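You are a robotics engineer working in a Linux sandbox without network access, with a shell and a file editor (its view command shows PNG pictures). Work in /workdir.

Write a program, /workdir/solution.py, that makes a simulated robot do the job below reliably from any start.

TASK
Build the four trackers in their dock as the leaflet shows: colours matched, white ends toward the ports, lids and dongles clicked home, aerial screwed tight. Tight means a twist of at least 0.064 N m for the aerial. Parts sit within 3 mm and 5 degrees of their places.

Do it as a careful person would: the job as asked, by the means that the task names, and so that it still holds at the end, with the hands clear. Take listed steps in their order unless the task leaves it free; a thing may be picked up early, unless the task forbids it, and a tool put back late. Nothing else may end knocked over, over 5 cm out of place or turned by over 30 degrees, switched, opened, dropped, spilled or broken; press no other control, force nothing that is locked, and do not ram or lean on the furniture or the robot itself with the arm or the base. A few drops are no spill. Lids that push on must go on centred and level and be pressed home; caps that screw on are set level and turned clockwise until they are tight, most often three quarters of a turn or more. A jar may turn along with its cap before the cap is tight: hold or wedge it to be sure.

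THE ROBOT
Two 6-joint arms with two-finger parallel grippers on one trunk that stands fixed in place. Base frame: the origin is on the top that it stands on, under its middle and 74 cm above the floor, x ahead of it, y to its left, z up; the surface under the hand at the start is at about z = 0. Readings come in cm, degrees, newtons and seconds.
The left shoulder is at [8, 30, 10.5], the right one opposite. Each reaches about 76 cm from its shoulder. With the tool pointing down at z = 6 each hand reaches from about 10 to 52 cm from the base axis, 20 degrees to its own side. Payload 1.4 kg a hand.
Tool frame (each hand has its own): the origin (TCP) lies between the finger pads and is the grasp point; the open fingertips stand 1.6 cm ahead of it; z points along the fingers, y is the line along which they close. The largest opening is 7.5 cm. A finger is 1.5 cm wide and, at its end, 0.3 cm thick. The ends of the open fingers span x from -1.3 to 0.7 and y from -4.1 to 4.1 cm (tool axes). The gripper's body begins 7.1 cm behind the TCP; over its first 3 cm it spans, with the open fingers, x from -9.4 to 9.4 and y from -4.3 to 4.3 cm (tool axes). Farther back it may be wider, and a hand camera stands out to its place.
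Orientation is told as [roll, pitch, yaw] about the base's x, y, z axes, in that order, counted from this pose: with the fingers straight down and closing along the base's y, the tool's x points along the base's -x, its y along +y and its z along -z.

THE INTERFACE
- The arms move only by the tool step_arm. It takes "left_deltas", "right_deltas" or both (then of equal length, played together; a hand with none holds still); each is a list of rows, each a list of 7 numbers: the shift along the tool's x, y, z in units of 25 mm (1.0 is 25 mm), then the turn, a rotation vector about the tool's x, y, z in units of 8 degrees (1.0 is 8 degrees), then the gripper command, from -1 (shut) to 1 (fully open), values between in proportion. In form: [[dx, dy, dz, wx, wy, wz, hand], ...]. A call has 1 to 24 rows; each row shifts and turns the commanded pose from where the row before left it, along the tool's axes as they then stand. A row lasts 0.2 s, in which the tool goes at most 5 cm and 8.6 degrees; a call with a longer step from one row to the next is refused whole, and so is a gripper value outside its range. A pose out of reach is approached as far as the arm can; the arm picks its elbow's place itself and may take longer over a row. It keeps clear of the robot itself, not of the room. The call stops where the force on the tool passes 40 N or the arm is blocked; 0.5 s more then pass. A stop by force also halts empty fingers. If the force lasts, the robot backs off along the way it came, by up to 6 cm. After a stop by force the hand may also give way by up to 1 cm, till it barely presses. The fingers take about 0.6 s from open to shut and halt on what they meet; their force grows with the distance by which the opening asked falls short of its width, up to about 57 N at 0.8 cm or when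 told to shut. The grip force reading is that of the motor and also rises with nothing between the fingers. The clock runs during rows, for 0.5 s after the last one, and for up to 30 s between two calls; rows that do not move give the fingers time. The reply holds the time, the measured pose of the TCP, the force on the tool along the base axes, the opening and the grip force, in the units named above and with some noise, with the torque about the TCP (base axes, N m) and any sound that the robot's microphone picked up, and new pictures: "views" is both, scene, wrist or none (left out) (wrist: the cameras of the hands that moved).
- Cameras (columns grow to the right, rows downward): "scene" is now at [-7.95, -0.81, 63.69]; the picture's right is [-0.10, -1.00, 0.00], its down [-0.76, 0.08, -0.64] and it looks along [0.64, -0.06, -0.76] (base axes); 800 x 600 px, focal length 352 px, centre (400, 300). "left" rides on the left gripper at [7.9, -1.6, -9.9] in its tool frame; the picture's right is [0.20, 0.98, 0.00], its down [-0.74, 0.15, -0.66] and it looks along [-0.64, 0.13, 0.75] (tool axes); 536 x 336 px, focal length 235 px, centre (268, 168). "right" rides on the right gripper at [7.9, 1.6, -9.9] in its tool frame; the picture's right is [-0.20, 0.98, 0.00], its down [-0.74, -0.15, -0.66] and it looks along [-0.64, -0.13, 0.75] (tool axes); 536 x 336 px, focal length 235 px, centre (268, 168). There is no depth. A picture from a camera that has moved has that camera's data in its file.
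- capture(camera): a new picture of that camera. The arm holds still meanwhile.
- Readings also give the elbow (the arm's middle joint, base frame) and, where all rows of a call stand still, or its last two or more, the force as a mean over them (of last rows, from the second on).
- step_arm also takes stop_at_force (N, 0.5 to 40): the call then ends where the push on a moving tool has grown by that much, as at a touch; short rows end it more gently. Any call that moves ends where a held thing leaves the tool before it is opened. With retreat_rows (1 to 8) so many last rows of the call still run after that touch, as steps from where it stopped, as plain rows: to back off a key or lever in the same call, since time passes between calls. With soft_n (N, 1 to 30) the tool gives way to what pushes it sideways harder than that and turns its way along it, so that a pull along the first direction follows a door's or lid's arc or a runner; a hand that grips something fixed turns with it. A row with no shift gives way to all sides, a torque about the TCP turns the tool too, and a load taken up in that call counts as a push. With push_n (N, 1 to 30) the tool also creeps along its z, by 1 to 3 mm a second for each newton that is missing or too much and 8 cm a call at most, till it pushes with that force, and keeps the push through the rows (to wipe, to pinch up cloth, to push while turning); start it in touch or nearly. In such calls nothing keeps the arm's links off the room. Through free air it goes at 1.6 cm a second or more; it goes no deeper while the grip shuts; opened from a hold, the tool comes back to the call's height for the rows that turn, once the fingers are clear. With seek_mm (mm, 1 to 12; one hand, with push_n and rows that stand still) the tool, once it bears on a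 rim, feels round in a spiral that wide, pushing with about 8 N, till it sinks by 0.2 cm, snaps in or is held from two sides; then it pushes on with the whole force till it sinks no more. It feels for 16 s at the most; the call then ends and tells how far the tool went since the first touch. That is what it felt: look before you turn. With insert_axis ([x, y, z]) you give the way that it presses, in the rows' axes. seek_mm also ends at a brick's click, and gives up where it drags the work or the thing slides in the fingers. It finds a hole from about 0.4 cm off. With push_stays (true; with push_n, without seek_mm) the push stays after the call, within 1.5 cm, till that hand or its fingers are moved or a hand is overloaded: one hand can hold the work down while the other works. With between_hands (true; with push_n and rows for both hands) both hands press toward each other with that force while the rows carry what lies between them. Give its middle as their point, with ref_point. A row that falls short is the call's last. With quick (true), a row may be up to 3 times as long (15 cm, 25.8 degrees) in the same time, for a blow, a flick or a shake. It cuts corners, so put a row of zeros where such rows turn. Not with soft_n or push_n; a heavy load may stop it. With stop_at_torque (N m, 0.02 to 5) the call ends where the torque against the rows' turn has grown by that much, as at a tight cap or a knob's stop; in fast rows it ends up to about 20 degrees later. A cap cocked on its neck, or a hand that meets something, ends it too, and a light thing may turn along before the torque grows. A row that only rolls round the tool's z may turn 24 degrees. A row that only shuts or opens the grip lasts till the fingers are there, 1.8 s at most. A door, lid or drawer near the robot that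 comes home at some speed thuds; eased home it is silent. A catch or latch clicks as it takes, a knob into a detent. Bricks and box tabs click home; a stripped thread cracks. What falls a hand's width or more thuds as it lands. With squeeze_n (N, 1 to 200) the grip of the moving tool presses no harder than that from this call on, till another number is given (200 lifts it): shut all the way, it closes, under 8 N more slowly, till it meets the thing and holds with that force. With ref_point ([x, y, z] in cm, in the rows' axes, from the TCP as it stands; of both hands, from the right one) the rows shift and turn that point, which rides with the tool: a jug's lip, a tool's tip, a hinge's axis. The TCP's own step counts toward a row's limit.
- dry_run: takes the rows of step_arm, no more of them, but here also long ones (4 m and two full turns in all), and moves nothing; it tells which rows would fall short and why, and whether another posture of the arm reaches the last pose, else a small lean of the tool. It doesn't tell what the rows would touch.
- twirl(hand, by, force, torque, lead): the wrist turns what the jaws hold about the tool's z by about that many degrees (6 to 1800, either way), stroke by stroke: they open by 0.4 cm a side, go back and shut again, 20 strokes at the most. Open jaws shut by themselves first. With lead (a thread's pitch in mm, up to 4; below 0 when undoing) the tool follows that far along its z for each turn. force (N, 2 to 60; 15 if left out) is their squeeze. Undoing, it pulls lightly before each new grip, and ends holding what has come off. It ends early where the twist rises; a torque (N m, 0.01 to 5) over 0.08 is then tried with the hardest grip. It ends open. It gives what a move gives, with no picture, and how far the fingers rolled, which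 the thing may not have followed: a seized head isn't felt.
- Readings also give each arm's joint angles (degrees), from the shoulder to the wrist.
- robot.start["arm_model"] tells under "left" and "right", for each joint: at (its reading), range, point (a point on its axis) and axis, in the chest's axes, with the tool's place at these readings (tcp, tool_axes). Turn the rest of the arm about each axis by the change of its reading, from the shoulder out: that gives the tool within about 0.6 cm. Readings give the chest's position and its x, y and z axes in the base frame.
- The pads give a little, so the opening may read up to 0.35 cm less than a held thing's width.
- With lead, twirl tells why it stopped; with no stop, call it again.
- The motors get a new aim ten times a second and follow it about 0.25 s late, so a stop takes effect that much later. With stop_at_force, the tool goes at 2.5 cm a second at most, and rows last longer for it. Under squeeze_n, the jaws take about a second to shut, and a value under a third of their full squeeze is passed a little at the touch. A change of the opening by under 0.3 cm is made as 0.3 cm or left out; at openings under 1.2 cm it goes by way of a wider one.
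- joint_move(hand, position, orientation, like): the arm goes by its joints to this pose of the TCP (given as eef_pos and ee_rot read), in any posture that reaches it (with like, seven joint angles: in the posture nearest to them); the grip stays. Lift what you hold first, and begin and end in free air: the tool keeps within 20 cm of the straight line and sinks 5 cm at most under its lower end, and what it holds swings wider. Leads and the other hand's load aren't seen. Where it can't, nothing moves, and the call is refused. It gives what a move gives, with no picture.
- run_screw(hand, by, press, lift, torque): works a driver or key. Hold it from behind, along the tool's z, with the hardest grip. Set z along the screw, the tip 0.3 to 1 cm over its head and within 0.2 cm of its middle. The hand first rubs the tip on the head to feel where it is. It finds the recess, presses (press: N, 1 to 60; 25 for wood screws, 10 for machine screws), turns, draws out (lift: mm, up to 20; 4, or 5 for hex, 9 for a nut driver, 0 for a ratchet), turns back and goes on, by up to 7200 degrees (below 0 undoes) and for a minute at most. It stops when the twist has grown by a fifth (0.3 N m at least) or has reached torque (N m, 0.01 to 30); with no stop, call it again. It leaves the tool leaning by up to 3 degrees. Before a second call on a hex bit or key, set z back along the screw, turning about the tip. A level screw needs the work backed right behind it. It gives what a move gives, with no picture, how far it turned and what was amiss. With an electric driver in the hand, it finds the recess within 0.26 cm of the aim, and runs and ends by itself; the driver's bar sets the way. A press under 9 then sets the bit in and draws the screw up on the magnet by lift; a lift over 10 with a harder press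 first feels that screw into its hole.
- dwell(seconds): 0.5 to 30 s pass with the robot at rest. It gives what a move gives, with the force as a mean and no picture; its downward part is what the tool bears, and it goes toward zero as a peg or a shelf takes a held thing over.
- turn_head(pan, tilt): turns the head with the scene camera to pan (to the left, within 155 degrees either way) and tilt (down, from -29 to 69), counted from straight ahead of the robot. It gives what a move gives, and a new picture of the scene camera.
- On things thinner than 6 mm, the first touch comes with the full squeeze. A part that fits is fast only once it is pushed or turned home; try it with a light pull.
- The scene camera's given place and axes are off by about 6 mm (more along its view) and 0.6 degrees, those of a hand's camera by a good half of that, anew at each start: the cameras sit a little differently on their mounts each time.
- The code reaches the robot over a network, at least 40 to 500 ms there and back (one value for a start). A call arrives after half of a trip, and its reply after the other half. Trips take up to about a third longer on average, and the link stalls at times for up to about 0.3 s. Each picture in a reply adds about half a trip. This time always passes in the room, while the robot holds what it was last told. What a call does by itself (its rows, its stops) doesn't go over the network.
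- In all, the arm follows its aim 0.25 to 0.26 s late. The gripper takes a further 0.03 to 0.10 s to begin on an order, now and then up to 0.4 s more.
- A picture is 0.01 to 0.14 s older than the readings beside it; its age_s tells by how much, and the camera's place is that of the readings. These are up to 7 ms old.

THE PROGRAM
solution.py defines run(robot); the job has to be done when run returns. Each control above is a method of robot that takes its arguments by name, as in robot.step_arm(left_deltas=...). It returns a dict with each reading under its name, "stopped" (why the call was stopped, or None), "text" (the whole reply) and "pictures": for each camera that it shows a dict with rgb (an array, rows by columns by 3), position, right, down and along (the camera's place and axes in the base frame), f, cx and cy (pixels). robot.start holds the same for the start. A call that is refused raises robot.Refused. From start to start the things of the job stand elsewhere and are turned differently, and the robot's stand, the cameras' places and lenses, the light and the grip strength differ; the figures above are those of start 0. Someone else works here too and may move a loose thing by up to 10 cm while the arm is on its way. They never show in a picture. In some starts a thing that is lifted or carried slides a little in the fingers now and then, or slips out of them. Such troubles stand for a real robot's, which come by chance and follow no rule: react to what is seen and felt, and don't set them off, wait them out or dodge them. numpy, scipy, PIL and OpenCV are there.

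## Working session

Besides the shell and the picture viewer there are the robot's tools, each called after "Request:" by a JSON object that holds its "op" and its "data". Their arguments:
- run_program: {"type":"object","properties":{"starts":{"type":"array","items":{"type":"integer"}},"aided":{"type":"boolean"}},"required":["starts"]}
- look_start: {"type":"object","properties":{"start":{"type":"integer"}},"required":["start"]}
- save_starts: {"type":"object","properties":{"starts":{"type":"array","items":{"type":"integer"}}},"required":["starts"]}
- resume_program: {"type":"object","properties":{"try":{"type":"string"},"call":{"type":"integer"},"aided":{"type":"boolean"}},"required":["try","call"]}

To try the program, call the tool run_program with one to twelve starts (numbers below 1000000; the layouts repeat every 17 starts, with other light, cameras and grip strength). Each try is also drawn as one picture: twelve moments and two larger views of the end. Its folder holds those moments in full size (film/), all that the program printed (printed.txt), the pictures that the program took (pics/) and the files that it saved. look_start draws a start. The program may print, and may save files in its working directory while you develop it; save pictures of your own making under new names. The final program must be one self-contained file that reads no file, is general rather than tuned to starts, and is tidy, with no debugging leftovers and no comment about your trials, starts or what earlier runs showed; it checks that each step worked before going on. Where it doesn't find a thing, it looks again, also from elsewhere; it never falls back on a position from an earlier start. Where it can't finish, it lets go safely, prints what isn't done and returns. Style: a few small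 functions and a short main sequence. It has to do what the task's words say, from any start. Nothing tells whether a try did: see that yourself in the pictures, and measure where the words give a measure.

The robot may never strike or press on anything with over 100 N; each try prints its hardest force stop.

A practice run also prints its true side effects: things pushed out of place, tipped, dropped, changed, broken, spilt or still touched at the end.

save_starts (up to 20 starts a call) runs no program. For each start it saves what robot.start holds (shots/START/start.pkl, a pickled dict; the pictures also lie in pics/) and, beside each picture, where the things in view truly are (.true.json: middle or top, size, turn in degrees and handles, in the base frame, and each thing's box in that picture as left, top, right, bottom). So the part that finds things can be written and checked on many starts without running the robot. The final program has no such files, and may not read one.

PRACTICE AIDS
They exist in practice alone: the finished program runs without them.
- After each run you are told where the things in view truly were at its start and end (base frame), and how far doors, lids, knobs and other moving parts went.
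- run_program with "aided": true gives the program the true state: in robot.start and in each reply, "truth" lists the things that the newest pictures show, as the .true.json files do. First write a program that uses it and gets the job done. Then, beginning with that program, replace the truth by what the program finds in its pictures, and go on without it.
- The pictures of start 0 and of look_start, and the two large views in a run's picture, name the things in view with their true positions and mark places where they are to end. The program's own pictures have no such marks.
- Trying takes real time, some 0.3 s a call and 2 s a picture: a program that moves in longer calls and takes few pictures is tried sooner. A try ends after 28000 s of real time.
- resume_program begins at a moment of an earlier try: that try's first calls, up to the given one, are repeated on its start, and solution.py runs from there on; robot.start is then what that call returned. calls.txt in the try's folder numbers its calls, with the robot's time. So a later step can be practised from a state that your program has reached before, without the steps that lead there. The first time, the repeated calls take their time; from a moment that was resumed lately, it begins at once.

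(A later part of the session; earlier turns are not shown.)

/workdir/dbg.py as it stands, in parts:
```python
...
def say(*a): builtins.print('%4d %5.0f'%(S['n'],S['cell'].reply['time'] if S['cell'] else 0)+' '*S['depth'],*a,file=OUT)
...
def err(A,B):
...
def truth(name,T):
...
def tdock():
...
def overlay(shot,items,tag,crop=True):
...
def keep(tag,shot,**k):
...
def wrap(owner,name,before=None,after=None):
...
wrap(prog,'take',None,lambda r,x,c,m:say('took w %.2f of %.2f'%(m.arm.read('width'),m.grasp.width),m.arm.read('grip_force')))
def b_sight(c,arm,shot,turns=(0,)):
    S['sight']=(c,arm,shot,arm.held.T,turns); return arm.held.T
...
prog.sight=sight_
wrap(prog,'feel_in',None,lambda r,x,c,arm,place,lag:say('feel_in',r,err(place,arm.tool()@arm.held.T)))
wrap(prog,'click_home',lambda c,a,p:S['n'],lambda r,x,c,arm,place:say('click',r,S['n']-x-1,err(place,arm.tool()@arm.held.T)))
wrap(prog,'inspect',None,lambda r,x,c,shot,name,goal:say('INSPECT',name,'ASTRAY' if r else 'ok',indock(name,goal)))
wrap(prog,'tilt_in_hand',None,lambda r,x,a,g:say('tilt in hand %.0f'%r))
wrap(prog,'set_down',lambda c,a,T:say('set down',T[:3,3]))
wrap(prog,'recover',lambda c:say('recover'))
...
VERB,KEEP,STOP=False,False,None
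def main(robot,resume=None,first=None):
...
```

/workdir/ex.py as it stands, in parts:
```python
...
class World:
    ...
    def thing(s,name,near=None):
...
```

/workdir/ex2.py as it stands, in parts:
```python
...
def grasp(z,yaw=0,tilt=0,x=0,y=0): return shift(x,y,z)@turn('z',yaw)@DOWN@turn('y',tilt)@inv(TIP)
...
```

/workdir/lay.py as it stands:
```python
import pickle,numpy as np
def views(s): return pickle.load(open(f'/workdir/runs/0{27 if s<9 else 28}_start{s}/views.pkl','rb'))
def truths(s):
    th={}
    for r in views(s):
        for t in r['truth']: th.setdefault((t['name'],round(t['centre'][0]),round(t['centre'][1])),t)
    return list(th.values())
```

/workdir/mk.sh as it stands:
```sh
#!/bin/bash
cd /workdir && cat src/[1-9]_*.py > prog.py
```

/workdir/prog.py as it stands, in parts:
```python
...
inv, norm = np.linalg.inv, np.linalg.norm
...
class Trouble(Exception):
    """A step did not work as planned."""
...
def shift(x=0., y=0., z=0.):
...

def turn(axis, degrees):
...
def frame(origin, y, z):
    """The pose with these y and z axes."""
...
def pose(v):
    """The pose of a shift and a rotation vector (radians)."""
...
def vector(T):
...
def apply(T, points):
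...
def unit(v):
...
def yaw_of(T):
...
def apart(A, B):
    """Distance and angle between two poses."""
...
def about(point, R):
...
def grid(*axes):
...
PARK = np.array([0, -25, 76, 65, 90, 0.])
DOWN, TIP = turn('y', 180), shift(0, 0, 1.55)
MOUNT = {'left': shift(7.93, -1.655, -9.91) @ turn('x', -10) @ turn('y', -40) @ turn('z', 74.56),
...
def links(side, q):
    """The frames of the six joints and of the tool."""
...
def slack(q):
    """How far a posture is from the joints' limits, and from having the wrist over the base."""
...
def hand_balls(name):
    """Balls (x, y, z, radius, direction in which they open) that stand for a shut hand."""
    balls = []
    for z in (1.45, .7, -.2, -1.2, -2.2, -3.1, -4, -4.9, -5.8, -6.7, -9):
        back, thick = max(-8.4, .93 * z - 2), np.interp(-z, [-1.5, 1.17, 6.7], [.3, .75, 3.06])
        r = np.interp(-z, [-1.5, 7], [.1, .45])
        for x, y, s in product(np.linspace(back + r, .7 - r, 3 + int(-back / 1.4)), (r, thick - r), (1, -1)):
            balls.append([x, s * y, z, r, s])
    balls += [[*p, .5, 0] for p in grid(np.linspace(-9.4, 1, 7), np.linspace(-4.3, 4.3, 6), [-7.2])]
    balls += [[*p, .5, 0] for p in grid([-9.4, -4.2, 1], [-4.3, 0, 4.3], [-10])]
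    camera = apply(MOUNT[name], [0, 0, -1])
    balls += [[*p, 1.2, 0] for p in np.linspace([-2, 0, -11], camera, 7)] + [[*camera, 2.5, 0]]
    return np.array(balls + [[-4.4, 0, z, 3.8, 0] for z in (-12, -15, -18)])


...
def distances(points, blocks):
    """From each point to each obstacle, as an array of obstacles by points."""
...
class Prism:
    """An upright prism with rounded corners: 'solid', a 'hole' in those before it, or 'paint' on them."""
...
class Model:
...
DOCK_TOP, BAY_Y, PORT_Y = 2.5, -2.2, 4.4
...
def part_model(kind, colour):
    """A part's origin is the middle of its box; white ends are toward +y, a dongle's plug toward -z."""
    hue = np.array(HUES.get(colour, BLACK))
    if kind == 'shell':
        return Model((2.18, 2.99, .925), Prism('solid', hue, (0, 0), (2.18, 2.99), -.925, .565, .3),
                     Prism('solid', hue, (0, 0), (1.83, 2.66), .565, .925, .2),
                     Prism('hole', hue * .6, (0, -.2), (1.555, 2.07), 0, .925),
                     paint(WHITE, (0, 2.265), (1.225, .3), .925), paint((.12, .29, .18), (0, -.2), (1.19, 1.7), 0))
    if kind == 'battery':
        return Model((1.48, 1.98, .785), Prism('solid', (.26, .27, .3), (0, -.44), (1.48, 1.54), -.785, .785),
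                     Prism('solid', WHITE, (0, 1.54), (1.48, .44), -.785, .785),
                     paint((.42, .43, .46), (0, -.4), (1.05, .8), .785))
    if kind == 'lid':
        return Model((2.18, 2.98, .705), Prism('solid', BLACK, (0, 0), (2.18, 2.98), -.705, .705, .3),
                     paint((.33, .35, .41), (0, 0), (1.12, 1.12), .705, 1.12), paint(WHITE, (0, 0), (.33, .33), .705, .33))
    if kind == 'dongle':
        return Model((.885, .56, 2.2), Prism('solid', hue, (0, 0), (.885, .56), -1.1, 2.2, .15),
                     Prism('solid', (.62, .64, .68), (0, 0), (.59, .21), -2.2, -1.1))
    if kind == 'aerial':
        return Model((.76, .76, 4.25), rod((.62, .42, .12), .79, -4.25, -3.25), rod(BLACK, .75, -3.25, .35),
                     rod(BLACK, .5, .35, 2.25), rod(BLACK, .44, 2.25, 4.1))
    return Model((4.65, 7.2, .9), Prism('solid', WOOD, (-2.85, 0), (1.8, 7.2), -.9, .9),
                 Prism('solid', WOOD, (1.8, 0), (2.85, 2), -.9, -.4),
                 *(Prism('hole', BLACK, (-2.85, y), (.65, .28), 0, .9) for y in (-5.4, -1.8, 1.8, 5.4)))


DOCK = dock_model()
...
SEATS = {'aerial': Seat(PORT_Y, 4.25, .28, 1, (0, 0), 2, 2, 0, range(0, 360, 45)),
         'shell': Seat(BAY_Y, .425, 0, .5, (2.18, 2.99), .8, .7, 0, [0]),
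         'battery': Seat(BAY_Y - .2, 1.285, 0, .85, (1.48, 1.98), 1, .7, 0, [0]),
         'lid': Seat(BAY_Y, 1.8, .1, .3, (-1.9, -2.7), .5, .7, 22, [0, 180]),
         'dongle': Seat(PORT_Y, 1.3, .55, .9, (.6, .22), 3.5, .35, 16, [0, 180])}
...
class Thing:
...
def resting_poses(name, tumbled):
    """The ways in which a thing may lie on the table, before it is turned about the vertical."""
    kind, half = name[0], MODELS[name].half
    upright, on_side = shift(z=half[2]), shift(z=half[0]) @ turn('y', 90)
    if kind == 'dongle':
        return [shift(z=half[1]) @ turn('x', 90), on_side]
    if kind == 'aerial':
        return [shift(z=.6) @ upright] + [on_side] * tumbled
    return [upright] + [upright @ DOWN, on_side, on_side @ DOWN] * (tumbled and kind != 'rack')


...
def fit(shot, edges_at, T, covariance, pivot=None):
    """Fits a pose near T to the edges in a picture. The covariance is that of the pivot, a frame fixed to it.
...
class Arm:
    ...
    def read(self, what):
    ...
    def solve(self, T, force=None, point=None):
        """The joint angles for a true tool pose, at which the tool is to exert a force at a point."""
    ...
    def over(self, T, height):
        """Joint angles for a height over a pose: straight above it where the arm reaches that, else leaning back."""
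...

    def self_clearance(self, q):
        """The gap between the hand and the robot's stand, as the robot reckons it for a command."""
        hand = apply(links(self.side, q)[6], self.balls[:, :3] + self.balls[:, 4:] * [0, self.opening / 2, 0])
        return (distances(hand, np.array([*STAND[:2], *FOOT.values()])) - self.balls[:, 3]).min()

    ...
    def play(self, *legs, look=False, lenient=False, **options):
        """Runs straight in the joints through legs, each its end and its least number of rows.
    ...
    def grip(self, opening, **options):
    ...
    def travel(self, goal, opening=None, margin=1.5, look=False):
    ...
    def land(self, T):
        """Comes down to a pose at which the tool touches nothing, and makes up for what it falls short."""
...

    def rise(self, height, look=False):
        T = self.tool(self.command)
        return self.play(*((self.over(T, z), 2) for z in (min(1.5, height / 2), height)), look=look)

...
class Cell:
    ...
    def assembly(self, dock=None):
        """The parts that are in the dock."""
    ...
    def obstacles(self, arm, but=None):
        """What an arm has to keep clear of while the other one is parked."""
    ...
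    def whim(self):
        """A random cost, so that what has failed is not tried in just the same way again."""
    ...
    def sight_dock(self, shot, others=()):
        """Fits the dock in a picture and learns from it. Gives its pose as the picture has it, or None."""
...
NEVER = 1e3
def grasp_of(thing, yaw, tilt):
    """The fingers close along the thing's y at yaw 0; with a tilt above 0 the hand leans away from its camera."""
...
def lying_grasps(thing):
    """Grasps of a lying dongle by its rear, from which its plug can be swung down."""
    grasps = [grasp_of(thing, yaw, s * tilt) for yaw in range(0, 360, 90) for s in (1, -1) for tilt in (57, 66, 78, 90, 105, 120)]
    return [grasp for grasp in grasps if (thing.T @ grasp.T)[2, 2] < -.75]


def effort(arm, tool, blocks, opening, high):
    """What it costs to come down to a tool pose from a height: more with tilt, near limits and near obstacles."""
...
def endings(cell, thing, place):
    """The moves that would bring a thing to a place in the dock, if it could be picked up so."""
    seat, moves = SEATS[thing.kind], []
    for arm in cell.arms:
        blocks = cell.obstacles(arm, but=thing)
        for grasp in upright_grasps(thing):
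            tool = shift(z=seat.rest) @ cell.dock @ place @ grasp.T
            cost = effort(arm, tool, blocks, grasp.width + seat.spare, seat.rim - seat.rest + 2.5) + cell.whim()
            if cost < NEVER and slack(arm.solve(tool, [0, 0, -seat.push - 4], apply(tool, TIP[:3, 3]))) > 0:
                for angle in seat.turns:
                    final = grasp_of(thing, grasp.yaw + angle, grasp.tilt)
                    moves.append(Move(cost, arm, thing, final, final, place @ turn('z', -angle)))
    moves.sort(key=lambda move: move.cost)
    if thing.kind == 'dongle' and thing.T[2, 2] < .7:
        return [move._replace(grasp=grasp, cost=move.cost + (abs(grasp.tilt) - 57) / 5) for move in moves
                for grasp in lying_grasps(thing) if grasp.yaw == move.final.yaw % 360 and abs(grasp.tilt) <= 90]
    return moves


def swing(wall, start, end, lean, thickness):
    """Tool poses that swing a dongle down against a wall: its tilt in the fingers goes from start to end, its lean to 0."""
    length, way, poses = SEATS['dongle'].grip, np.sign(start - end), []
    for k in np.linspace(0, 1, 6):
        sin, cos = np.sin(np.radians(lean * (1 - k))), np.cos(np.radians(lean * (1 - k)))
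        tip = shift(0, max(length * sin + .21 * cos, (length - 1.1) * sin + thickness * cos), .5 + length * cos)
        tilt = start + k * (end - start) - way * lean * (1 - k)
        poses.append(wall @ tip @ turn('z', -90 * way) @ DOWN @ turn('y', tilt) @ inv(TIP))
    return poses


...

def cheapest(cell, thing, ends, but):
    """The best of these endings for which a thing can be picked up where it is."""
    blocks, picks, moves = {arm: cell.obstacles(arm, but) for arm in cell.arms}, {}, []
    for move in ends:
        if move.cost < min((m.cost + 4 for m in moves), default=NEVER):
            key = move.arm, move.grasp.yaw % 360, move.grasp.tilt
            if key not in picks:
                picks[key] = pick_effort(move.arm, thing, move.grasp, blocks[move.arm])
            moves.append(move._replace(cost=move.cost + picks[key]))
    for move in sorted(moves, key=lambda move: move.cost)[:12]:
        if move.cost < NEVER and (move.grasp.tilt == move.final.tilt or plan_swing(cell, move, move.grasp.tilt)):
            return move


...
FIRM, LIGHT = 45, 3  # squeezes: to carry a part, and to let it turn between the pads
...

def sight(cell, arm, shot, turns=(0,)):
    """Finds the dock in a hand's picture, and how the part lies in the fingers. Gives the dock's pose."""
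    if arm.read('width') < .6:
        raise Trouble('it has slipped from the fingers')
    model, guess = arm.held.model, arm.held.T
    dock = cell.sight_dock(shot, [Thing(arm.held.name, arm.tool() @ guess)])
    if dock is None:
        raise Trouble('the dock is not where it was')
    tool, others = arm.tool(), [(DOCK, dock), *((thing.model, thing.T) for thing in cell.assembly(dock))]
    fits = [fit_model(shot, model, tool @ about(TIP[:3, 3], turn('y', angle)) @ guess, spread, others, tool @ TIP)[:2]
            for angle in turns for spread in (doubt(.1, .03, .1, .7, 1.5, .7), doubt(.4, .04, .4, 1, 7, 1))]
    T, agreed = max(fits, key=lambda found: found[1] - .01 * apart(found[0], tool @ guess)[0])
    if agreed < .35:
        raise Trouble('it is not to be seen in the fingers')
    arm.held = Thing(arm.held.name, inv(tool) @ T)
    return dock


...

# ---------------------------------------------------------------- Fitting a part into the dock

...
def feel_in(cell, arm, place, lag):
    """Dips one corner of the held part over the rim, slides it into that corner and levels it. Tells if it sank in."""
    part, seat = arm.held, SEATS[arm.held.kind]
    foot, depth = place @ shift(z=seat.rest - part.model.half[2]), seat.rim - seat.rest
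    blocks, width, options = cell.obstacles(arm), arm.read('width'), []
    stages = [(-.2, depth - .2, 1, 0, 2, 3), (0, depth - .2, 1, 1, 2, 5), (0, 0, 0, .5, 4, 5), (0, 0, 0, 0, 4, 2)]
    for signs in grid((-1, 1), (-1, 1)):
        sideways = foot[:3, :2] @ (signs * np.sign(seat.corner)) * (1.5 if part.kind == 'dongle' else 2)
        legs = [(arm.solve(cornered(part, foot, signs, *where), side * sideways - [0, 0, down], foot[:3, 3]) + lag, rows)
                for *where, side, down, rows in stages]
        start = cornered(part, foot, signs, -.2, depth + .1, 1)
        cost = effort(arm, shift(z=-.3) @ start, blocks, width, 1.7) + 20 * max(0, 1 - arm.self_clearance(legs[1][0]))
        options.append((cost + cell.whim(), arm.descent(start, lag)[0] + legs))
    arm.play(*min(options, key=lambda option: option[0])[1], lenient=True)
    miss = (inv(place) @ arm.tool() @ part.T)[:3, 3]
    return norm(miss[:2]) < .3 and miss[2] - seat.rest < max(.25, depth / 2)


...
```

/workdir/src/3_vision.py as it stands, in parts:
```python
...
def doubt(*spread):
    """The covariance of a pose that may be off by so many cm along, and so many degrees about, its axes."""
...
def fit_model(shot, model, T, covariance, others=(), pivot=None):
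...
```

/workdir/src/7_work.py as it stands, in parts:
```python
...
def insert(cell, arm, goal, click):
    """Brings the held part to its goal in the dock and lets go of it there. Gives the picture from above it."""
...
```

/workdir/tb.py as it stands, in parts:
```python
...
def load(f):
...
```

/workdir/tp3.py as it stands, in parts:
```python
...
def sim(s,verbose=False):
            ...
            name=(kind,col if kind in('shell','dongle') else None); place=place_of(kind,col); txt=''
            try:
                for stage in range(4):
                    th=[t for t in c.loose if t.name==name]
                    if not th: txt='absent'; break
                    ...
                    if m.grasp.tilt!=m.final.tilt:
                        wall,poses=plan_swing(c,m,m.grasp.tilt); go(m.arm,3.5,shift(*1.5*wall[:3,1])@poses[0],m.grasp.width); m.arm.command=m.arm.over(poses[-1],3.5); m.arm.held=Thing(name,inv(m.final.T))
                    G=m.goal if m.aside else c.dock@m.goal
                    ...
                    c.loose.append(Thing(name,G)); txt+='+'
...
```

```bash
cd /workdir && export OMP_NUM_THREADS=1 && cat > td2.py <<'E'
from tb import *
def dcases(pat='runs/03*/sh/*.pkl'):
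  for f in sorted(glob.glob(pat)):
    tag,s,k=load(f)
    if tag=='sight' and k['name'][0]=='dongle':
        t=[t for t in k['truth'] if t['name']==k['name'][1]+' dongle']; d=[t for t in k['truth'] if 'dock' in t['name']]
        if t and d:
            TD=shift(*d[0]['centre'][:2],2.5)@turn('z',d[0]['yaw']); c=apply(inv(k['tool'])@k['dock']@inv(TD),t[0]['centre'])
            yield f,s,k,c,t[0]
if __name__=='__main__':
  for f,s,k,c,t in dcases():
    tool=k['tool']; h=k['held']
    print(f[5:],'true c',c,'tilt',t['tilt'],'tool tilt %.0f'%np.degrees(np.arcsin(tool[2,0])),'| prior c',h[:3,3],'axis %.0f'%np.degrees(np.arctan2(-h[0,2],-h[2,2])),t['foot_top_z'])
E
python3 td2.py | sed -n '14,60p'
```

```text
031_start1/sh/105.pkl true c [ 0.55 -0.05  2.39] tilt 10 tool tilt -7 | prior c [-1.18  0.    2.08] axis -66 [3.9, 8.5]
031_start1/sh/106.pkl true c [ 0.72 -0.08  2.37] tilt 7 tool tilt -7 | prior c [ 0.27 -0.01  3.  ] axis -2 [3.9, 8.5]
031_start1/sh/107.pkl true c [ 0.71 -0.1   2.34] tilt 1 tool tilt -1 | prior c [ 0.48 -0.03  2.8 ] axis 1 [5.4, 9.8]
031_start1/sh/108.pkl true c [ 0.77 -0.01  2.31] tilt 1 tool tilt -1 | prior c [ 0.49 -0.05  2.79] axis 1 [3.6, 8.0]
031_start1/sh/109.pkl true c [ 0.77 -0.05  2.34] tilt 1 tool tilt -1 | prior c [ 0.5  -0.05  2.79] axis 1 [3.8, 8.2]
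031_start1/sh/112.pkl true c [ 0.39 -0.1   2.88] tilt 9 tool tilt 0 | prior c [-1.4   0.    2.19] axis -66 [3.3, 7.9]
031_start1/sh/113.pkl true c [ 0.72 -0.09  2.82] tilt 0 tool tilt 0 | prior c [ 0.25 -0.02  3.23] axis -10 [3.5, 7.9]
031_start1/sh/114.pkl true c [ 0.76 -0.05  2.86] tilt 0 tool tilt 1 | prior c [ 0.56 -0.03  3.21] axis -1 [5.4, 9.8]
031_start1/sh/115.pkl true c [ 0.75 -0.02  2.84] tilt 0 tool tilt 0 | prior c [ 0.57 -0.03  3.17] axis -0 [3.5, 7.9]
031_start1/sh/116.pkl true c [ 0.72 -0.09  2.87] tilt 1 tool tilt 0 | prior c [ 0.57 -0.04  3.16] axis 0 [3.3, 7.8]
031_start1/sh/119.pkl true c [-0.05 -0.1   2.3 ] tilt 17 tool tilt 1 | prior c [-1.28  0.    2.  ] axis -66 [4.1, 8.7]
031_start1/sh/120.pkl true c [ 0.27 -0.1   2.27] tilt 10 tool tilt 1 | prior c [-0.25 -0.01  2.84] axis -17 [4.0, 8.6]
031_start1/sh/121.pkl true c [ 0.72 -0.06  2.22] tilt 2 tool tilt 1 | prior c [ 0.12 -0.03  2.67] axis -11 [4.2, 8.6]
031_start1/sh/122.pkl true c [ 0.8  -0.01  2.18] tilt 1 tool tilt -1 | prior c [ 0.55 -0.02  2.64] axis 1 [5.4, 9.8]
031_start1/sh/123.pkl true c [ 0.71 -0.06  2.22] tilt 0 tool tilt -1 | prior c [ 0.56 -0.03  2.6 ] axis 2 [3.6, 8.0]
031_start1/sh/124.pkl true c [ 0.71 -0.04  2.17] tilt 0 tool tilt -2 | prior c [ 0.58 -0.05  2.58] axis 2 [3.4, 7.8]
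031_start1/sh/129.pkl true c [-0.98 -0.    2.62] tilt 1 tool tilt 9 | prior c [1.21 0.   1.47] axis 90 [3.4, 7.8]
031_start1/sh/130.pkl true c [-0.98 -0.08  2.63] tilt 3 tool tilt 13 | prior c [-0.72  0.    2.3 ] axis -13 [4.9, 9.4]
031_start1/sh/131.pkl true c [-1.02 -0.09  2.6 ] tilt 3 tool tilt 13 | prior c [-0.71  0.01  2.3 ] axis -13 [2.8, 7.2]
031_start1/sh/132.pkl true c [-1.03 -0.07  2.66] tilt 3 tool tilt 13 | prior c [-0.72  0.01  2.3 ] axis -13 [2.8, 7.3]
031_start1/sh/134.pkl true c [ 0.38 -0.09  2.3 ] tilt 16 tool tilt -7 | prior c [-1.2   0.    2.02] axis -66 [4.0, 8.6]
031_start1/sh/135.pkl true c [0.56 0.05 0.56] tilt 44 tool tilt -8 | prior c [-0.58  0.01  2.88] axis -58 [5.9, 10.0]
031_start1/sh/137.pkl true c [-0.75 -0.05  1.4 ] tilt 178 tool tilt 0 | prior c [1.2  0.   1.38] axis 90 [5.0, 9.5]
031_start1/sh/138.pkl true c [-0.65 -0.01  1.45] tilt 177 tool tilt 5 | prior c [-0.52 -0.    2.24] axis -6 [6.2, 10.6]
031_start1/sh/139.pkl true c [-0.63 -0.06  1.41] tilt 177 tool tilt 6 | prior c [-0.52 -0.    2.24] axis -6 [4.1, 8.6]
031_start1/sh/140.pkl true c [-0.7  -0.04  1.45] tilt 176 tool tilt 6 | prior c [-0.53 -0.    2.24] axis -6 [4.0, 8.5]
031_start1/sh/141.pkl true c [-0.67 -0.07  1.4 ] tilt 176 tool tilt 7 | prior c [-0.51 -0.    2.25] axis -6 [4.5, 9.0]
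031_start1/sh/142.pkl true c [-0.68 -0.08  1.48] tilt 176 tool tilt 6 | prior c [-0.51 -0.    2.25] axis -6 [4.1, 8.6]
031_start1/sh/143.pkl true c [-0.64 -0.05  1.42] tilt 174 tool tilt 9 | prior c [-0.51 -0.    2.26] axis -9 [4.1, 8.6]
```

```bash
cd /workdir && export OMP_NUM_THREADS=1 && cat > td3.py <<'E'
from td2 import *
def dm(colour,w,t,r,c,L=2.2,B=-1.1):
    hue=np.array(HUES[colour]); P=[Prism('solid',hue,(0,0),(w,t),B+c,L-c,r)]
    if c: P.append(Prism('solid',hue,(0,0),(w-c,t-c),B,L,r-c/2))
    return Model((.9,.6,2.2),*P,Prism('solid',(.62,.64,.68),(0,0),(.59,.21),-2.2,B))
C=[x for x in dcases() if x[4]['tilt']<20]
def truepose(k,c,t):
    h=k['held']; tt=np.degrees(np.arcsin(k['tool'][2,0]))
    R=inv(grasp_of(Thing(k['name'],np.eye(4)),90,0).T)[:3,:3]
    # tilt sign by hand
    return R
A={105:-3,106:0,107:1,108:1,109:1,112:-9,113:0,114:0,115:0,116:0,119:-16,120:-9,121:0,122:1,123:1,124:2,129:-10,130:-10,131:-10,132:-10,134:-9}
for v in((.885,.56,.15,0),(.9,.6,.2,.12),(.9,.6,.2,.16),(.88,.58,.2,.12),(.9,.6,.25,.15)):
    out=[]
    for f,s,k,c,t in C:
        n=int(f[-7:-4]); m=dm(k['name'][1],*v); tool=k['tool']
        H=turn('y',A[n])@inv(grasp_of(Thing(k['name'],np.eye(4)),90,0).T); H[:3,3]=c*[1,0,1]
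        others=[(DOCK,k['dock'])]+[(MODELS[nm],k['dock']@T) for nm,T in k['fitted']]
        T,a,info=fit_model(s,m,tool@H,doubt(.4,.04,.4,1,7,1),others,tool@TIP)
        E=inv(tool)@T; tipe=(apply(E,[0,0,-2.2])-apply(H,[0,0,-2.2]))
        out.append([n,a,*((E[:3,3]-c)*10),np.degrees(vector(E@inv(H))[4]),tipe[0]*10,tipe[2]*10])
    out=np.array(out); print(v,'mean',out[:,1:].mean(0),'sd',out[:,1:].std(0))
    if v[3]==.12 and v[0]==.9: print(out.round(1))
E
python3 td3.py
```

```text
(0.885, 0.56, 0.15, 0) mean [ 0.84 -0.12  0.6   0.9  -0.96 -0.49  0.86] sd [0.26 0.44 0.32 0.69 1.15 0.48 0.68]
(0.9, 0.6, 0.2, 0.12) mean [ 0.86  0.12  0.6   0.54 -0.64 -0.12  0.51] sd [0.22 0.35 0.34 0.73 0.76 0.48 0.69]
[[105.    1.    0.3   0.3   0.7  -0.7   0.1   0.6]
 [106.    1.    0.2   0.7  -0.1  -0.2   0.2  -0.1]
 [107.    1.    0.3   0.9   0.2  -1.1  -0.1   0.2]
 [108.    0.8  -0.3   0.2   0.4  -0.8  -0.6   0.4]
 [109.    1.   -0.2   0.4  -0.   -1.   -0.6  -0. ]
 [112.    1.   -0.7   1.1   2.1  -0.7  -1.    2.1]
 [113.    0.6   0.1   0.8   0.7  -1.4  -0.4   0.7]
 [114.    0.9  -0.1   0.3  -0.2  -0.7  -0.4  -0.2]
 [115.    0.9   0.1   0.1  -0.4  -0.    0.1  -0.4]
 [116.    0.8   0.3   0.7  -0.5   0.    0.3  -0.5]
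 [119.    1.    0.5   1.1   1.4  -2.5  -0.5   1.1]
 [120.    0.9  -0.    1.    1.5  -2.4  -0.9   1.4]
 [121.    0.9   0.4   0.6   0.6   0.2   0.5   0.6]
 [122.    0.9   0.1   0.   -0.1   0.    0.1  -0.1]
 [123.    1.    0.8   0.4  -0.1   0.3   0.9  -0.1]
 [124.    0.9   0.4   0.5   1.1  -0.2   0.3   1.1]
 [129.    1.   -0.4   0.1   1.   -0.9  -0.8   0.9]
 [130.    0.6  -0.2   0.9   0.5   0.2  -0.2   0.6]
 [131.    1.    0.4   0.9   0.5  -1.    0.    0.4]
 [132.    0.   -0.    0.7   0.    0.   -0.    0. ]
 [134.    1.    0.5   0.9   2.   -0.4   0.3   2. ]]
(0.9, 0.6, 0.2, 0.16) mean [ 0.88  0.3   0.6   0.37 -0.13  0.25  0.35] sd [0.12 0.65 0.34 0.99 1.12 0.66 0.97]
(0.88, 0.58, 0.2, 0.12) mean [ 0.92  0.41  0.63  0.25 -0.22  0.33  0.23] sd [0.13 0.43 0.33 0.47 1.01 0.44 0.48]
(0.9, 0.6, 0.25, 0.15) mean [ 0.89  0.34  0.62  0.31 -0.16  0.28  0.3 ] sd [0.13 0.43 0.33 0.62 1.08 0.48 0.61]
```

```bash
cd /workdir && export OMP_NUM_THREADS=1 && python3 - <<'E'
s=open('td3.py').read()
s=s[:s.index('for v in')]+'''
if __name__=='__main__':
 for v in((.885,.56,.15,0),(.9,.6,.2,.12),(.88,.58,.2,.12),(.89,.59,.2,.14)):
    out=[]
    for f,s,k,c,t in C:
        n=int(f[-7:-4]); m=dm(k['name'][1],*v); tool=k['tool']
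        H=turn('y',A[n])@inv(grasp_of(Thing(k['name'],np.eye(4)),90,0).T); H[:3,3]=c*[1,0,1]
        others=[(DOCK,k['dock'])]+[(MODELS[nm],k['dock']@T) for nm,T in k['fitted']]
        for sg in(-1,1):
            T=tool@shift(-.22*sg,0,.4*sg)@H
            for it in range(2): T,a,info=fit_model(s,m,T,doubt(.4,.04,.4,1,7,1),others,tool@TIP)
            E=inv(tool)@T; tipe=(apply(E,[0,0,-2.2])-apply(H,[0,0,-2.2]))
            out.append([n,a,*((E[:3,3]-c)*10),np.degrees(vector(E@inv(H))[4]),tipe[0]*10,tipe[2]*10])
    out=np.array(out); print(v,'mean',out[:,1:].mean(0),'sd',out[:,1:].std(0))
    if v[0]==.88: print(np.c_[out[::2],out[1::2,1:]].round(1))
'''
open('td3.py','w').write(s)
E
python3 td3.py
```

```text
(0.885, 0.56, 0.15, 0) mean [ 0.84  0.23  0.53  0.33 -1.39 -0.3   0.28] sd [0.23 1.74 0.37 3.12 1.85 1.56 3.13]
(0.9, 0.6, 0.2, 0.12) mean [ 0.85  0.29  0.54  0.26 -0.75  0.    0.22] sd [0.23 1.74 0.36 3.05 1.48 1.44 3.07]
(0.88, 0.58, 0.2, 0.12) mean [ 0.92  0.54  0.6   0.13 -0.6   0.31  0.11] sd [0.11 1.64 0.37 2.94 1.63 1.53 2.94]
[[105.    1.    1.3   0.6  -0.8  -0.5   1.1  -0.8   1.   -1.1   0.3   3.3   1.8  -0.4   3.3]
 [106.    1.    2.1   0.9  -3.1  -1.1   1.6  -3.1   1.   -0.9   0.7   1.9   2.   -0.1   1.9]
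 [107.    1.    2.2   1.1  -3.   -2.1   1.4  -3.    0.9  -1.2   0.7   4.8  -6.   -3.5   4.7]
 [108.    0.9   2.3   0.   -3.9  -2.1   1.5  -3.9   1.   -1.8  -0.1   4.   -1.4  -2.4   4. ]
 [109.    1.    1.9   0.5  -3.5  -2.1   1.1  -3.5   1.   -0.8   0.5   0.8  -0.2  -0.8   0.8]
 [112.    1.    0.4   1.2   0.2  -0.6   0.2   0.2   1.   -0.9   0.8   2.5   0.4  -0.7   2.5]
 [113.    0.8   2.4   0.6  -3.3  -2.5   1.4  -3.3   0.8  -0.9   0.6   2.6   0.7  -0.6   2.6]
 [114.    0.9   1.9   0.4  -3.5  -1.6   1.3  -3.6   1.   -0.9   0.3   1.5   1.3  -0.4   1.5]
 [115.    1.    2.2   0.1  -4.   -1.1   1.8  -4.    0.9  -1.8   0.1   4.   -0.6  -2.    4. ]
 [116.    1.    2.4   0.7  -4.1  -1.2   2.   -4.1   0.9  -1.6   0.7   3.8  -0.5  -1.8   3.8]
 [119.    0.9   2.    1.3  -0.9  -2.4   1.1  -1.1   1.   -0.4   1.    2.9  -1.2  -0.8   2.8]
 [120.    0.9   1.5   1.3  -0.8  -2.5   0.6  -0.9   0.9  -0.2   1.    2.   -1.3  -0.7   1.9]
 [121.    0.8   2.1   0.8  -2.2  -0.7   1.9  -2.2   0.8  -0.8   0.6   3.6  -0.4  -1.    3.6]
 [122.    0.9   1.9   0.3  -2.9  -0.9   1.6  -2.9   1.   -0.8   0.    1.6   2.2   0.1   1.6]
 [123.    1.    3.2   0.6  -4.   -1.1   2.8  -4.    1.    0.2   0.4   0.8   1.    0.6   0.8]
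 [124.    1.    3.2   0.4  -3.6  -2.    2.4  -3.5   1.   -0.8   0.1   4.4  -1.7  -1.4   4.4]
 [129.    1.    1.2   0.2  -1.3  -1.3   0.7  -1.4   0.8  -1.   -0.2   1.5  -0.6  -1.2   1.5]
 [130.    0.6   1.4   1.   -1.9   0.8   1.8  -1.9   0.6  -1.8   0.8   3.5   0.   -1.8   3.5]
 [131.    0.9   2.6   1.   -2.5  -1.7   1.9  -2.6   1.   -1.6   0.8   3.6   1.6  -1.    3.7]
 [132.    1.    2.5   0.7  -3.7   2.1   3.3  -3.6   0.7  -2.1   0.7   3.6   2.7  -1.1   3.7]
 [134.    1.    1.7   1.1   0.1  -0.3   1.6   0.    1.    1.1   0.9   1.2   0.2   1.1   1.2]]
(0.89, 0.59, 0.2, 0.14) mean [ 0.89  0.52  0.57  0.08 -0.33  0.39  0.06] sd [0.15 1.78 0.35 3.12 1.63 1.49 3.13]
```

```bash
cd /workdir && export OMP_NUM_THREADS=1 && cat tp1.py | head -30 && python3 - <<'E'
def sub(p,a,b,n=1):
    s=open(p).read(); assert s.count(a)>=1,(p,a); open(p,'w').write(s.replace(a,b))
sub('src/2_things.py','''        return Model((.885, .56, 2.2), Prism('solid', hue, (0, 0), (.885, .56), -1.1, 2.2, .15),
''','''        return Model((.89, .59, 2.2), Prism('solid', hue, (0, 0), (.88, .58), -.98, 2.08, .2),
                     Prism('solid', hue, (0, 0), (.76, .46), -1.1, 2.2, .14),
''')
sub('src/2_things.py','''        return [shift(z=half[1]) @ turn('x', 90), on_side]
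''','''        return [shift(z=half[1]) @ turn('x', 90), on_side] + [upright] * tumbled
''')
sub('src/1_geometry.py',"DOWN, TIP = turn('y', 180), shift(0, 0, 1.55)","DOWN, TIP, PAD = turn('y', 180), shift(0, 0, 1.55), shift(0, 0, 1.2)")
sub('src/1_geometry.py',"back, thick = max(-8.4, .93 * z - 2), np.interp(-z, [-1.5, 1.17, 6.7], [.3, .75, 3.06])",
 "back, thick = np.interp(-z, [-1.5, 3.1, 4.9], [-.6, -4.9, -8.4]), np.interp(-z, [-1.5, 1.17, 6.7], [.3, .75, 3.06])")
sub('src/1_geometry.py',"3 + int(-back / 1.4)), (r, thick - r), (1, -1)):","3 + int(-back / 1.4)), np.linspace(r, thick - r, 2 + (z < -3)), (1, -1)):")
sub('src/4_arm.py','''    def self_clearance(self, q):
        """The gap between the hand and the robot's stand, as the robot reckons it for a command."""
        hand = apply(links(self.side, q)[6], self.balls[:, :3] + self.balls[:, 4:] * [0, self.opening / 2, 0])
''','''    def self_clearance(self, q, opening):
        """The gap between the hand and the robot's stand, as the robot reckons it for a command."""
        hand = apply(links(self.side, q)[6], self.balls[:, :3] + self.balls[:, 4:] * [0, opening / 2, 0])
''')
sub('src/4_arm.py','''    def rise(self, height, look=False):''','''    def touch_down(self):
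        """Goes down in small steps till the arm stays behind its command. Tells if that was before the fingers got low."""
        first = None
        while (self.tool() @ TIP)[2, 3] > 1.8:
            self.play((self.solve(shift(z=-.4) @ self.tool(self.command)), 2))
            behind = self.tool()[2, 3] - self.tool(self.command)[2, 3]
            first = behind if first is None else first
            if behind > first + .65:
                return True
        return False

    def rise(self, height, look=False):''')
sub('src/6_plan.py','''    grasps = [grasp_of(thing, yaw, s * tilt) for yaw in range(0, 360, 90) for s in (1, -1) for tilt in (57, 66, 78, 90, 105, 120)]
    return [grasp for grasp in grasps if (thing.T @ grasp.T)[2, 2] < -.75]
''','''    grasps = [grasp_of(thing, yaw, s * tilt) for yaw in range(0, 360, 90) for s in (1, -1) for tilt in (57, 66, 78, 90, 105, 120)]
    deeper = shift(*[0, 0, .3] - .15 * thing.T[2, :3])
    return [grasp._replace(T=deeper @ grasp.T) for grasp in grasps if (thing.T @ grasp.T)[2, 2] < -.75]
''')
sub('src/6_plan.py','''            if cost < NEVER and slack(arm.solve(tool, [0, 0, -seat.push - 4], apply(tool, TIP[:3, 3]))) > 0:
''','''            pressed = arm.solve(tool, [0, 0, -seat.push - 4], apply(tool, TIP[:3, 3]))
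            if cost < NEVER and slack(pressed) > 0 and arm.self_clearance(pressed, grasp.width) > 0:
''')
s=open('src/6_plan.py').read(); a=s.index('def swing('); b=s.index('def cheapest(')
s=s[:a]+'''def tilt_of(held):
    """The tilt of the grasp in which a part has this pose in the tool's frame."""
    return np.degrees(np.arctan2(held[0, 2], -held[2, 2]))


def swing(wall, held, end, lean, thickness):
    """Tool poses that swing a dongle down against a wall: its lean goes to 0, and its tilt in the fingers to `end`."""
    start, poses = tilt_of(held), []
    way, (sideways, _, length) = np.sign(start - end), apply(turn('y', start) @ inv(PAD) @ held, [0, 0, -2.2])
    for k in np.linspace(0, 1, 6):
        sin, cos = np.sin(np.radians(lean * (1 - k))), np.cos(np.radians(lean * (1 - k)))
        out = max(length * sin + .21 * cos, (length - 1.1) * sin + thickness * cos) - (way * sideways + .15 * k) * cos
        tilt = start + k * (end - start) - way * lean * (1 - k)
        poses.append(wall @ shift(0, out, .7 + length * cos) @ turn('z', -90 * way) @ DOWN @ turn('y', tilt) @ inv(PAD))
    return poses


def plan_swing(cell, move, held):
    """The best place along the dock's sides to stand a held dongle up: the wall's pose (y points out) and the tool's."""
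    walls = [cell.dock @ turn('z', angle) @ shift(x, DOCK.half[int(angle % 180 == 0)], -DOCK_TOP)
             for angle in range(0, 360, 90) for x in (np.arange(-12, 13, 3) if angle % 180 == 0 else (-4, 0, 4))]
    blocks, thickness, options = cell.obstacles(move.arm, but=move.thing), 1.48 - move.grasp.width / 2, []
    for wall, lean in product(walls, np.minimum([60, 45, 72], abs(tilt_of(held) - move.final.tilt) + np.array([0, -12, 12]))):
        poses = swing(wall, held, move.final.tilt, max(lean, 5), thickness)
        room = min(slack(move.arm.solve(T)) for T in (poses[0], poses[-1]))
        if room > 4 and distances(apply(wall, [[0, 1.8, 1], [0, 3.6, 1]]), blocks).min() > 1.6:
            options.append((max(0, 20 - room) + max(0, lean - 60) + 60 * (1 + poses[0][2, 2]) + cell.whim(), wall, poses))
    for _, wall, poses in sorted(options, key=lambda option: option[0]):
        ends = shift(*1.5 * wall[:3, 1]) @ poses[0], poses[0], poses[3], poses[-1], wall @ shift(0, 2, -1) @ inv(wall) @ poses[-1]
        if all(effort(move.arm, T, blocks, move.grasp.width + .8, 3.5) < 12 for T in ends):
            return wall, poses


'''+s[b:]
s=s.replace("plan_swing(cell, move, move.grasp.tilt))","plan_swing(cell, move, inv(move.grasp.T)))")
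open('src/6_plan.py','w').write(s)
s=open('src/7_work.py').read(); a=s.index('def sight('); b=s.index('# ---------------------------------------------------------------- Fitting a part')
s=s[:a]+'''def refit(cell, arm, shot, dock, guesses):
    """Fits the held part from each guess (a pose, its covariance and its pivot) and keeps the best fit. Tells how it agrees."""
    model, others = arm.held.model, [(DOCK, dock), *((thing.model, thing.T) for thing in cell.assembly(dock))]
    fits = [(*fit_model(shot, model, T, spread, others, pivot)[:2], T) for T, spread, pivot in guesses]
    T, agreed, _ = max(fits, key=lambda found: found[1] - .3 * apart(found[0], found[2])[0], default=(None, 0, None))
    if agreed > .45:
        arm.held = Thing(arm.held.name, inv(arm.tool()) @ T)
    return agreed


def sight(cell, arm, shot):
    """Finds the dock in a hand's picture, and how the part lies in the fingers. Gives the dock's pose."""
    if arm.read('width') < .6:
        raise Trouble('it has slipped from the fingers')
    dock = cell.sight_dock(shot, [Thing(arm.held.name, arm.tool() @ arm.held.T)])
    if dock is None:
        raise Trouble('the dock is not where it was')
    spreads = doubt(.1, .03, .1, .7, 1.5, .7), doubt(.4, .04, .4, 1, 7, 1)
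    refit(cell, arm, shot, dock, [(arm.tool() @ arm.held.T, spread, arm.tool() @ PAD) for spread in spreads])
    return dock


def gauge(cell, arm, tilts):
    """Finds how a dongle lies in the fingers, with its plug set on the table: a picture alone does not tell how far it is."""
    touching = arm.touch_down()
    shot = arm.play((arm.command, 1), look=True)
    if arm.read('width') < .6:
        raise Trouble('it has slipped from the fingers')
    dock = cell.sight_dock(shot, [Thing(arm.held.name, arm.tool() @ arm.held.T)])
    dock, tool, guesses = cell.dock if dock is None else dock, arm.tool(), []
    for tilt in tilts:
        T = tool @ about(PAD[:3, 3], turn('y', tilt_of(arm.held.T) - tilt)) @ arm.held.T
        height = apply(inv(dock) @ T, grid((-.59, .59), (-.21, .21), [-2.2]))[:, 2].min() + DOCK_TOP
        if not touching:
            guesses.append((T, doubt(.3, .04, .3, 1, 7, 1), tool @ PAD))
        elif abs(height) < .9:
            T = shift(z=-height) @ T
            guesses.append((T, doubt(.35, .04, .03, 1, 7, 1), frame(apply(T, [0, 0, -2.2]), tool[:3, 1], unit(np.cross(np.cross([0, 0, 1], tool[:3, 1]), tool[:3, 1])))))
    if refit(cell, arm, shot, dock, guesses) <= .45:
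        raise Trouble('it is not to be seen in the fingers')
    return touching


def stand_up(cell, move):
    """Swings a dongle's plug down: it is held lightly and pushed against the side of the dock."""
    arm, end = move.arm, move.final.tilt
    for _ in range(4):
        start, found = tilt_of(arm.held.T), plan_swing(cell, move, arm.held.T)
        if not found:
            break
        wall, poses = found
        out = wall[:3, 1]
        arm.travel(arm.over(shift(*1.5 * out) @ poses[0], 3.5))
        arm.land(shift(*.6 * out) @ poses[0])
        arm.grip(0, squeeze_n=LIGHT)
        arm.play(*((arm.solve(T, -1.3 * out, apply(T, PAD[:3, 3])), 3) for T in poses), lenient=True)
        for _ in range(10):
            short = (arm.tool() @ PAD - poses[-1] @ PAD)[:3, 3] @ out
            if short < .12:
                break
            arm.play((arm.solve(shift(*-max(.8 * short, .25) * out) @ arm.tool(arm.command)), 2))
        arm.grip(0, squeeze_n=FIRM)
        arm.play((arm.solve(shift(*2 * out + [0, 0, .5]) @ poses[-1]), 4))
        touching = gauge(cell, arm, start + np.linspace(.3, 1.3, 7) * (end - start))
        arm.rise(4)
        tilt = tilt_of(arm.held.T)
        tool = shift(z=SEATS['dongle'].rest) @ cell.dock @ move.goal @ grasp_of(move.thing, move.final.yaw, tilt).T
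        if touching and (abs(tilt - end) < 7 or abs(tilt - end) < 16 and effort(arm, tool, cell.obstacles(arm), move.grasp.width, 3) < 9):
            return
    raise Trouble('it does not stand up in the fingers')


'''+s[b:]
s=s.replace("arm.self_clearance(legs[1][0]))","arm.self_clearance(legs[1][0], width))")
open('src/7_work.py','w').write(s)
s=open('dbg.py').read(); a=s.index('def b_sight('); b=s.index("wrap(prog,'feel_in'")
s=s[:a]+'''def a_refit(r,x,c,arm,shot,D,guesses):
    who=sys._getframe(2).f_code.co_name; T=arm.tool()@arm.held.T; t=truth(arm.held.name,T); TD=tdock()
    rel='' if t is None or TD is None else 'true-est in dock %s tilt %s/%.0f'%(((apply(inv(TD),t['centre'])-apply(inv(D),T[:3,3]))*10).round(1).tolist(),t['tilt'],np.degrees(np.arccos(T[2,2].clip(-1,1))))
    say(who,'%.2f'%r,'LOW' if r<=.45 else '',err(x,arm.held.T),rel,overlay(shot,[(arm.held.model,T),(DOCK,D)],who),'held %s tilt %.0f'%(arm.held.T[:3,3],tilt_of(arm.held.T)) if who=='gauge' else '')
    if KEEP: keep(who,shot,name=arm.held.name,held=x,tool=arm.tool(),dock=D,fitted=[(t.name,t.T) for t in c.fitted],guesses=guesses,truth=S['truth'])
wrap(prog,'refit',lambda c,arm,*a:arm.held.T,a_refit)
wrap(prog,'sight'); wrap(prog,'gauge'); wrap(prog,'stand_up'); wrap(prog,'approach')
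wrap(Arm,'touch_down',lambda a:S['n'],lambda r,x,a:say('touch',r,S['n']-x))
'''+s[b:]
s=s.replace("wrap(prog,'tilt_in_hand',None,lambda r,x,a,g:say('tilt in hand %.0f'%r))\n","")
open('dbg.py','w').write(s)
sub('tp3.py','plan_swing(c,m,m.grasp.tilt)','plan_swing(c,m,inv(m.grasp.T))')
E
./mk.sh; python3 - <<'E'
from prog import *
np.set_printoptions(precision=2,suppress=True)
t=Thing(('dongle','red'),shift(z=.59)@turn('x',90))
for g in lying_grasps(t):
    H=inv(g.T); print(g.yaw,g.tilt,round(tilt_of(H)),apply(t.T@g.T,TIP[:3,3]),apply(turn('y',tilt_of(H))@inv(PAD)@H,[0,0,-2.2]),round(tilt_of(about(PAD[:3,3],turn('y',tilt_of(H)-5))@H)))
E
```

```text
import sys,time
from fake import *
class FArm(Arm):
    def __init__(s,cell,name):
        s.cell,s.name,s.side,s.balls=cell,name,SIDE[name],hand_balls(name); s.command,s.opening,s.held=PARK.copy(),7.5,None; s.assume(np.zeros(18))
    def reading(s): return s.command
def blocks_of(W,L,things):
    return np.array(STAND+[block(W@shift(z=-1.25),[14.46,6.485,1.25]),block(L@BOARD@shift(0,15.3,-3),[21,15.3,3]),block(L@shift(0,31),[150,10,90])]+[b for t in things for b in t.blocks()])
def ok(arm,tool,blocks,op,high=5):
    qs=[arm.solve(shift(z=z)@tool) for z in(0,.7,2.5,high)]
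    sl=min(map(slack,qs))
    if sl<3: return None
    if arm.clearance(qs[0],blocks,op)<-.02: return None
    c=min(arm.clearance(q,blocks,op) for q in qs[1:])
    return (sl,c) if c>.15 else None
arms=[FArm(None,n) for n in SIDE]
if __name__=='__main__':
  for s in range(17):
    W,L,out=layout(s)
    th=[Thing(('aerial',None),W@shift(0,4.4,4.25))]+[Thing(('lid',None),W@shift(x,-2.2,1.8)) for x in BAYS.values()]+[Thing(('shell','red'),W@shift(x,-2.2,.43)) for x in BAYS.values()]
    B=blocks_of(W,L,th); line=[]
    for c,x in BAYS.items():
        r={}
        for a in arms:
            for yaw in(90,270):
                for t in range(-25,26,5):
                    tool=W@shift(x,4.4,1.3+.6+1.25)@turn('z',yaw)@DOWN@turn('y',t)@inv(TIP)
                    k=ok(a,tool,B,2.1,4)
                    if k: r.setdefault((a.name[0],yaw),[]).append(t)
        big=[(k,[t for t in v if abs(t)>=55]) for k,v in r.items()]
90 57 57 [ 0.   -1.6   0.44] [0.14 0.   3.99] 5
90 66 66 [ 0.   -1.6   0.44] [0.17 0.   3.94] 5
90 78 78 [ 0.   -1.6   0.44] [0.19 0.   3.87] 5
90 90 90 [ 0.   -1.6   0.44] [0.2 0.  3.8] 5
90 105 105 [ 0.   -1.6   0.44] [0.19 0.   3.71] 5
90 120 120 [ 0.   -1.6   0.44] [0.15 0.   3.62] 5
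270 -57 -57 [ 0.   -1.6   0.44] [-0.14 -0.    3.99] 5
270 -66 -66 [ 0.   -1.6   0.44] [-0.17 -0.    3.94] 5
270 -78 -78 [ 0.   -1.6   0.44] [-0.19 -0.    3.87] 5
270 -90 -90 [ 0.   -1.6   0.44] [-0.2 -0.   3.8] 5
270 -105 -105 [ 0.   -1.6   0.44] [-0.19 -0.    3.71] 5
270 -120 -120 [ 0.   -1.6   0.44] [-0.15 -0.    3.62] 5
```

```bash
cd /workdir && python3 - <<'E'
def sub(p,a,b,n=1):
    s=open(p).read(); assert s.count(a)>=1,(p,a); open(p,'w').write(s.replace(a,b))
sub('src/7_work.py',"frame(apply(T, [0, 0, -2.2]), tool[:3, 1], unit(np.cross(np.cross([0, 0, 1], tool[:3, 1]), tool[:3, 1])))))","shift(*apply(T, [0, 0, -2.2])) @ turn('z', yaw_of(tool))))")
sub('src/7_work.py','''    refit(cell, arm, shot, dock, [(arm.tool() @ arm.held.T, spread, arm.tool() @ PAD) for spread in spreads])
''','''    agreed = refit(cell, arm, shot, dock, [(arm.tool() @ arm.held.T, spread, arm.tool() @ PAD) for spread in spreads])
    if agreed < .35 and arm.held.kind != 'dongle':
        raise Trouble('it is not to be seen in the fingers')
''')
E
./mk.sh; sed -n '1,3p;316,323p' runs/031_start1/calls.txt | cut -c1-150; cat > solution.py <<'E'
import sys
sys.path.insert(0, '/workdir')
import dbg
dbg.VERB, dbg.KEEP = False, True
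def run(robot):
    dbg.main(robot, resume='/workdir/runs/031_start1/ck/319.pkl')
E
```

```text
1 3.2 s step_arm
2 6.3 s step_arm
3 7.6 s turn_head
316 876.1 s step_arm
317 877.2 s step_arm
318 878.3 s step_arm
319 879.9 s step_arm
320 885.1 s step_arm
321 888.1 s step_arm
322 890.3 s step_arm
323 891.6 s step_arm
```

Request:
{"op": "resume_program", "data": {"try": "031_start1", "call": 319, "aided": true}}

```text
start 1: the program ran to its end; ended at 1265 s after 176 calls; force stops 0; side effects: none; picture: runs/033_start1/film.png
truly, at the start (base frame, cm): charging dock middle [22.2, -8.9, 1.8], turned 170.0 degrees; red tracker shell middle [54.4, 41.6, 1.0], turned -157.0 degrees; battery middle [34.2, 36.0, 0.8], turned -62.0 degrees; yellow tracker shell middle [19.8, 27.1, 1.0], turned -114.0 degrees; battery middle [20.9, 18.6, 0.8], turned -157.0 degrees; green tracker shell middle [12.2, 6.7, 1.0], turned 64.0 degrees; battery middle [26.2, 11.5, 0.8], turned 133.0 degrees; blue tracker shell middle [35.7, 5.6, 1.0], turned -55.0 degrees; battery middle [33.9, 27.1, 0.8], turned -3.0 degrees; tracker lid middle [44.8, -6.9, 0.7], turned 114.0 degrees; red dongle middle [45.7, -22.6, 0.6], turned 63.0 degrees; tracker lid middle [22.7, -29.9, 0.7], turned 110.0 degrees; yellow dongle middle [49.7, -34.8, 0.6], turned -80.0 degrees; tracker lid middle [43.4, -15.4, 0.7], turned -45.0 degrees; green dongle middle [47.4, -29.6, 0.6], turned -100.0 degrees; tracker lid middle [60.2, -29.1, 0.7], turned 122.0 degrees
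truly, at the end (base frame, cm): charging dock middle [22.2, -8.9, 1.8], turned 170.0 degrees; red tracker shell middle [33.0, -8.6, 3.0], turned 170.0 degrees; battery middle [19.2, -6.1, 3.8], turned 170.0 degrees; green tracker shell middle [19.2, -6.2, 3.0], turned 170.0 degrees; blue tracker shell middle [12.3, -4.9, 3.0], turned 170.0 degrees; battery middle [12.4, -4.7, 3.8], turned 170.0 degrees; tracker lid middle [12.3, -4.9, 4.3], turned 170.0 degrees; tracker lid middle [19.2, -6.2, 4.3], turned 170.0 degrees
322 Trying again: it is not under the hand.
416 Trying again: the fingers did not close on it.
calls 495 fitted 17 real 607s
```

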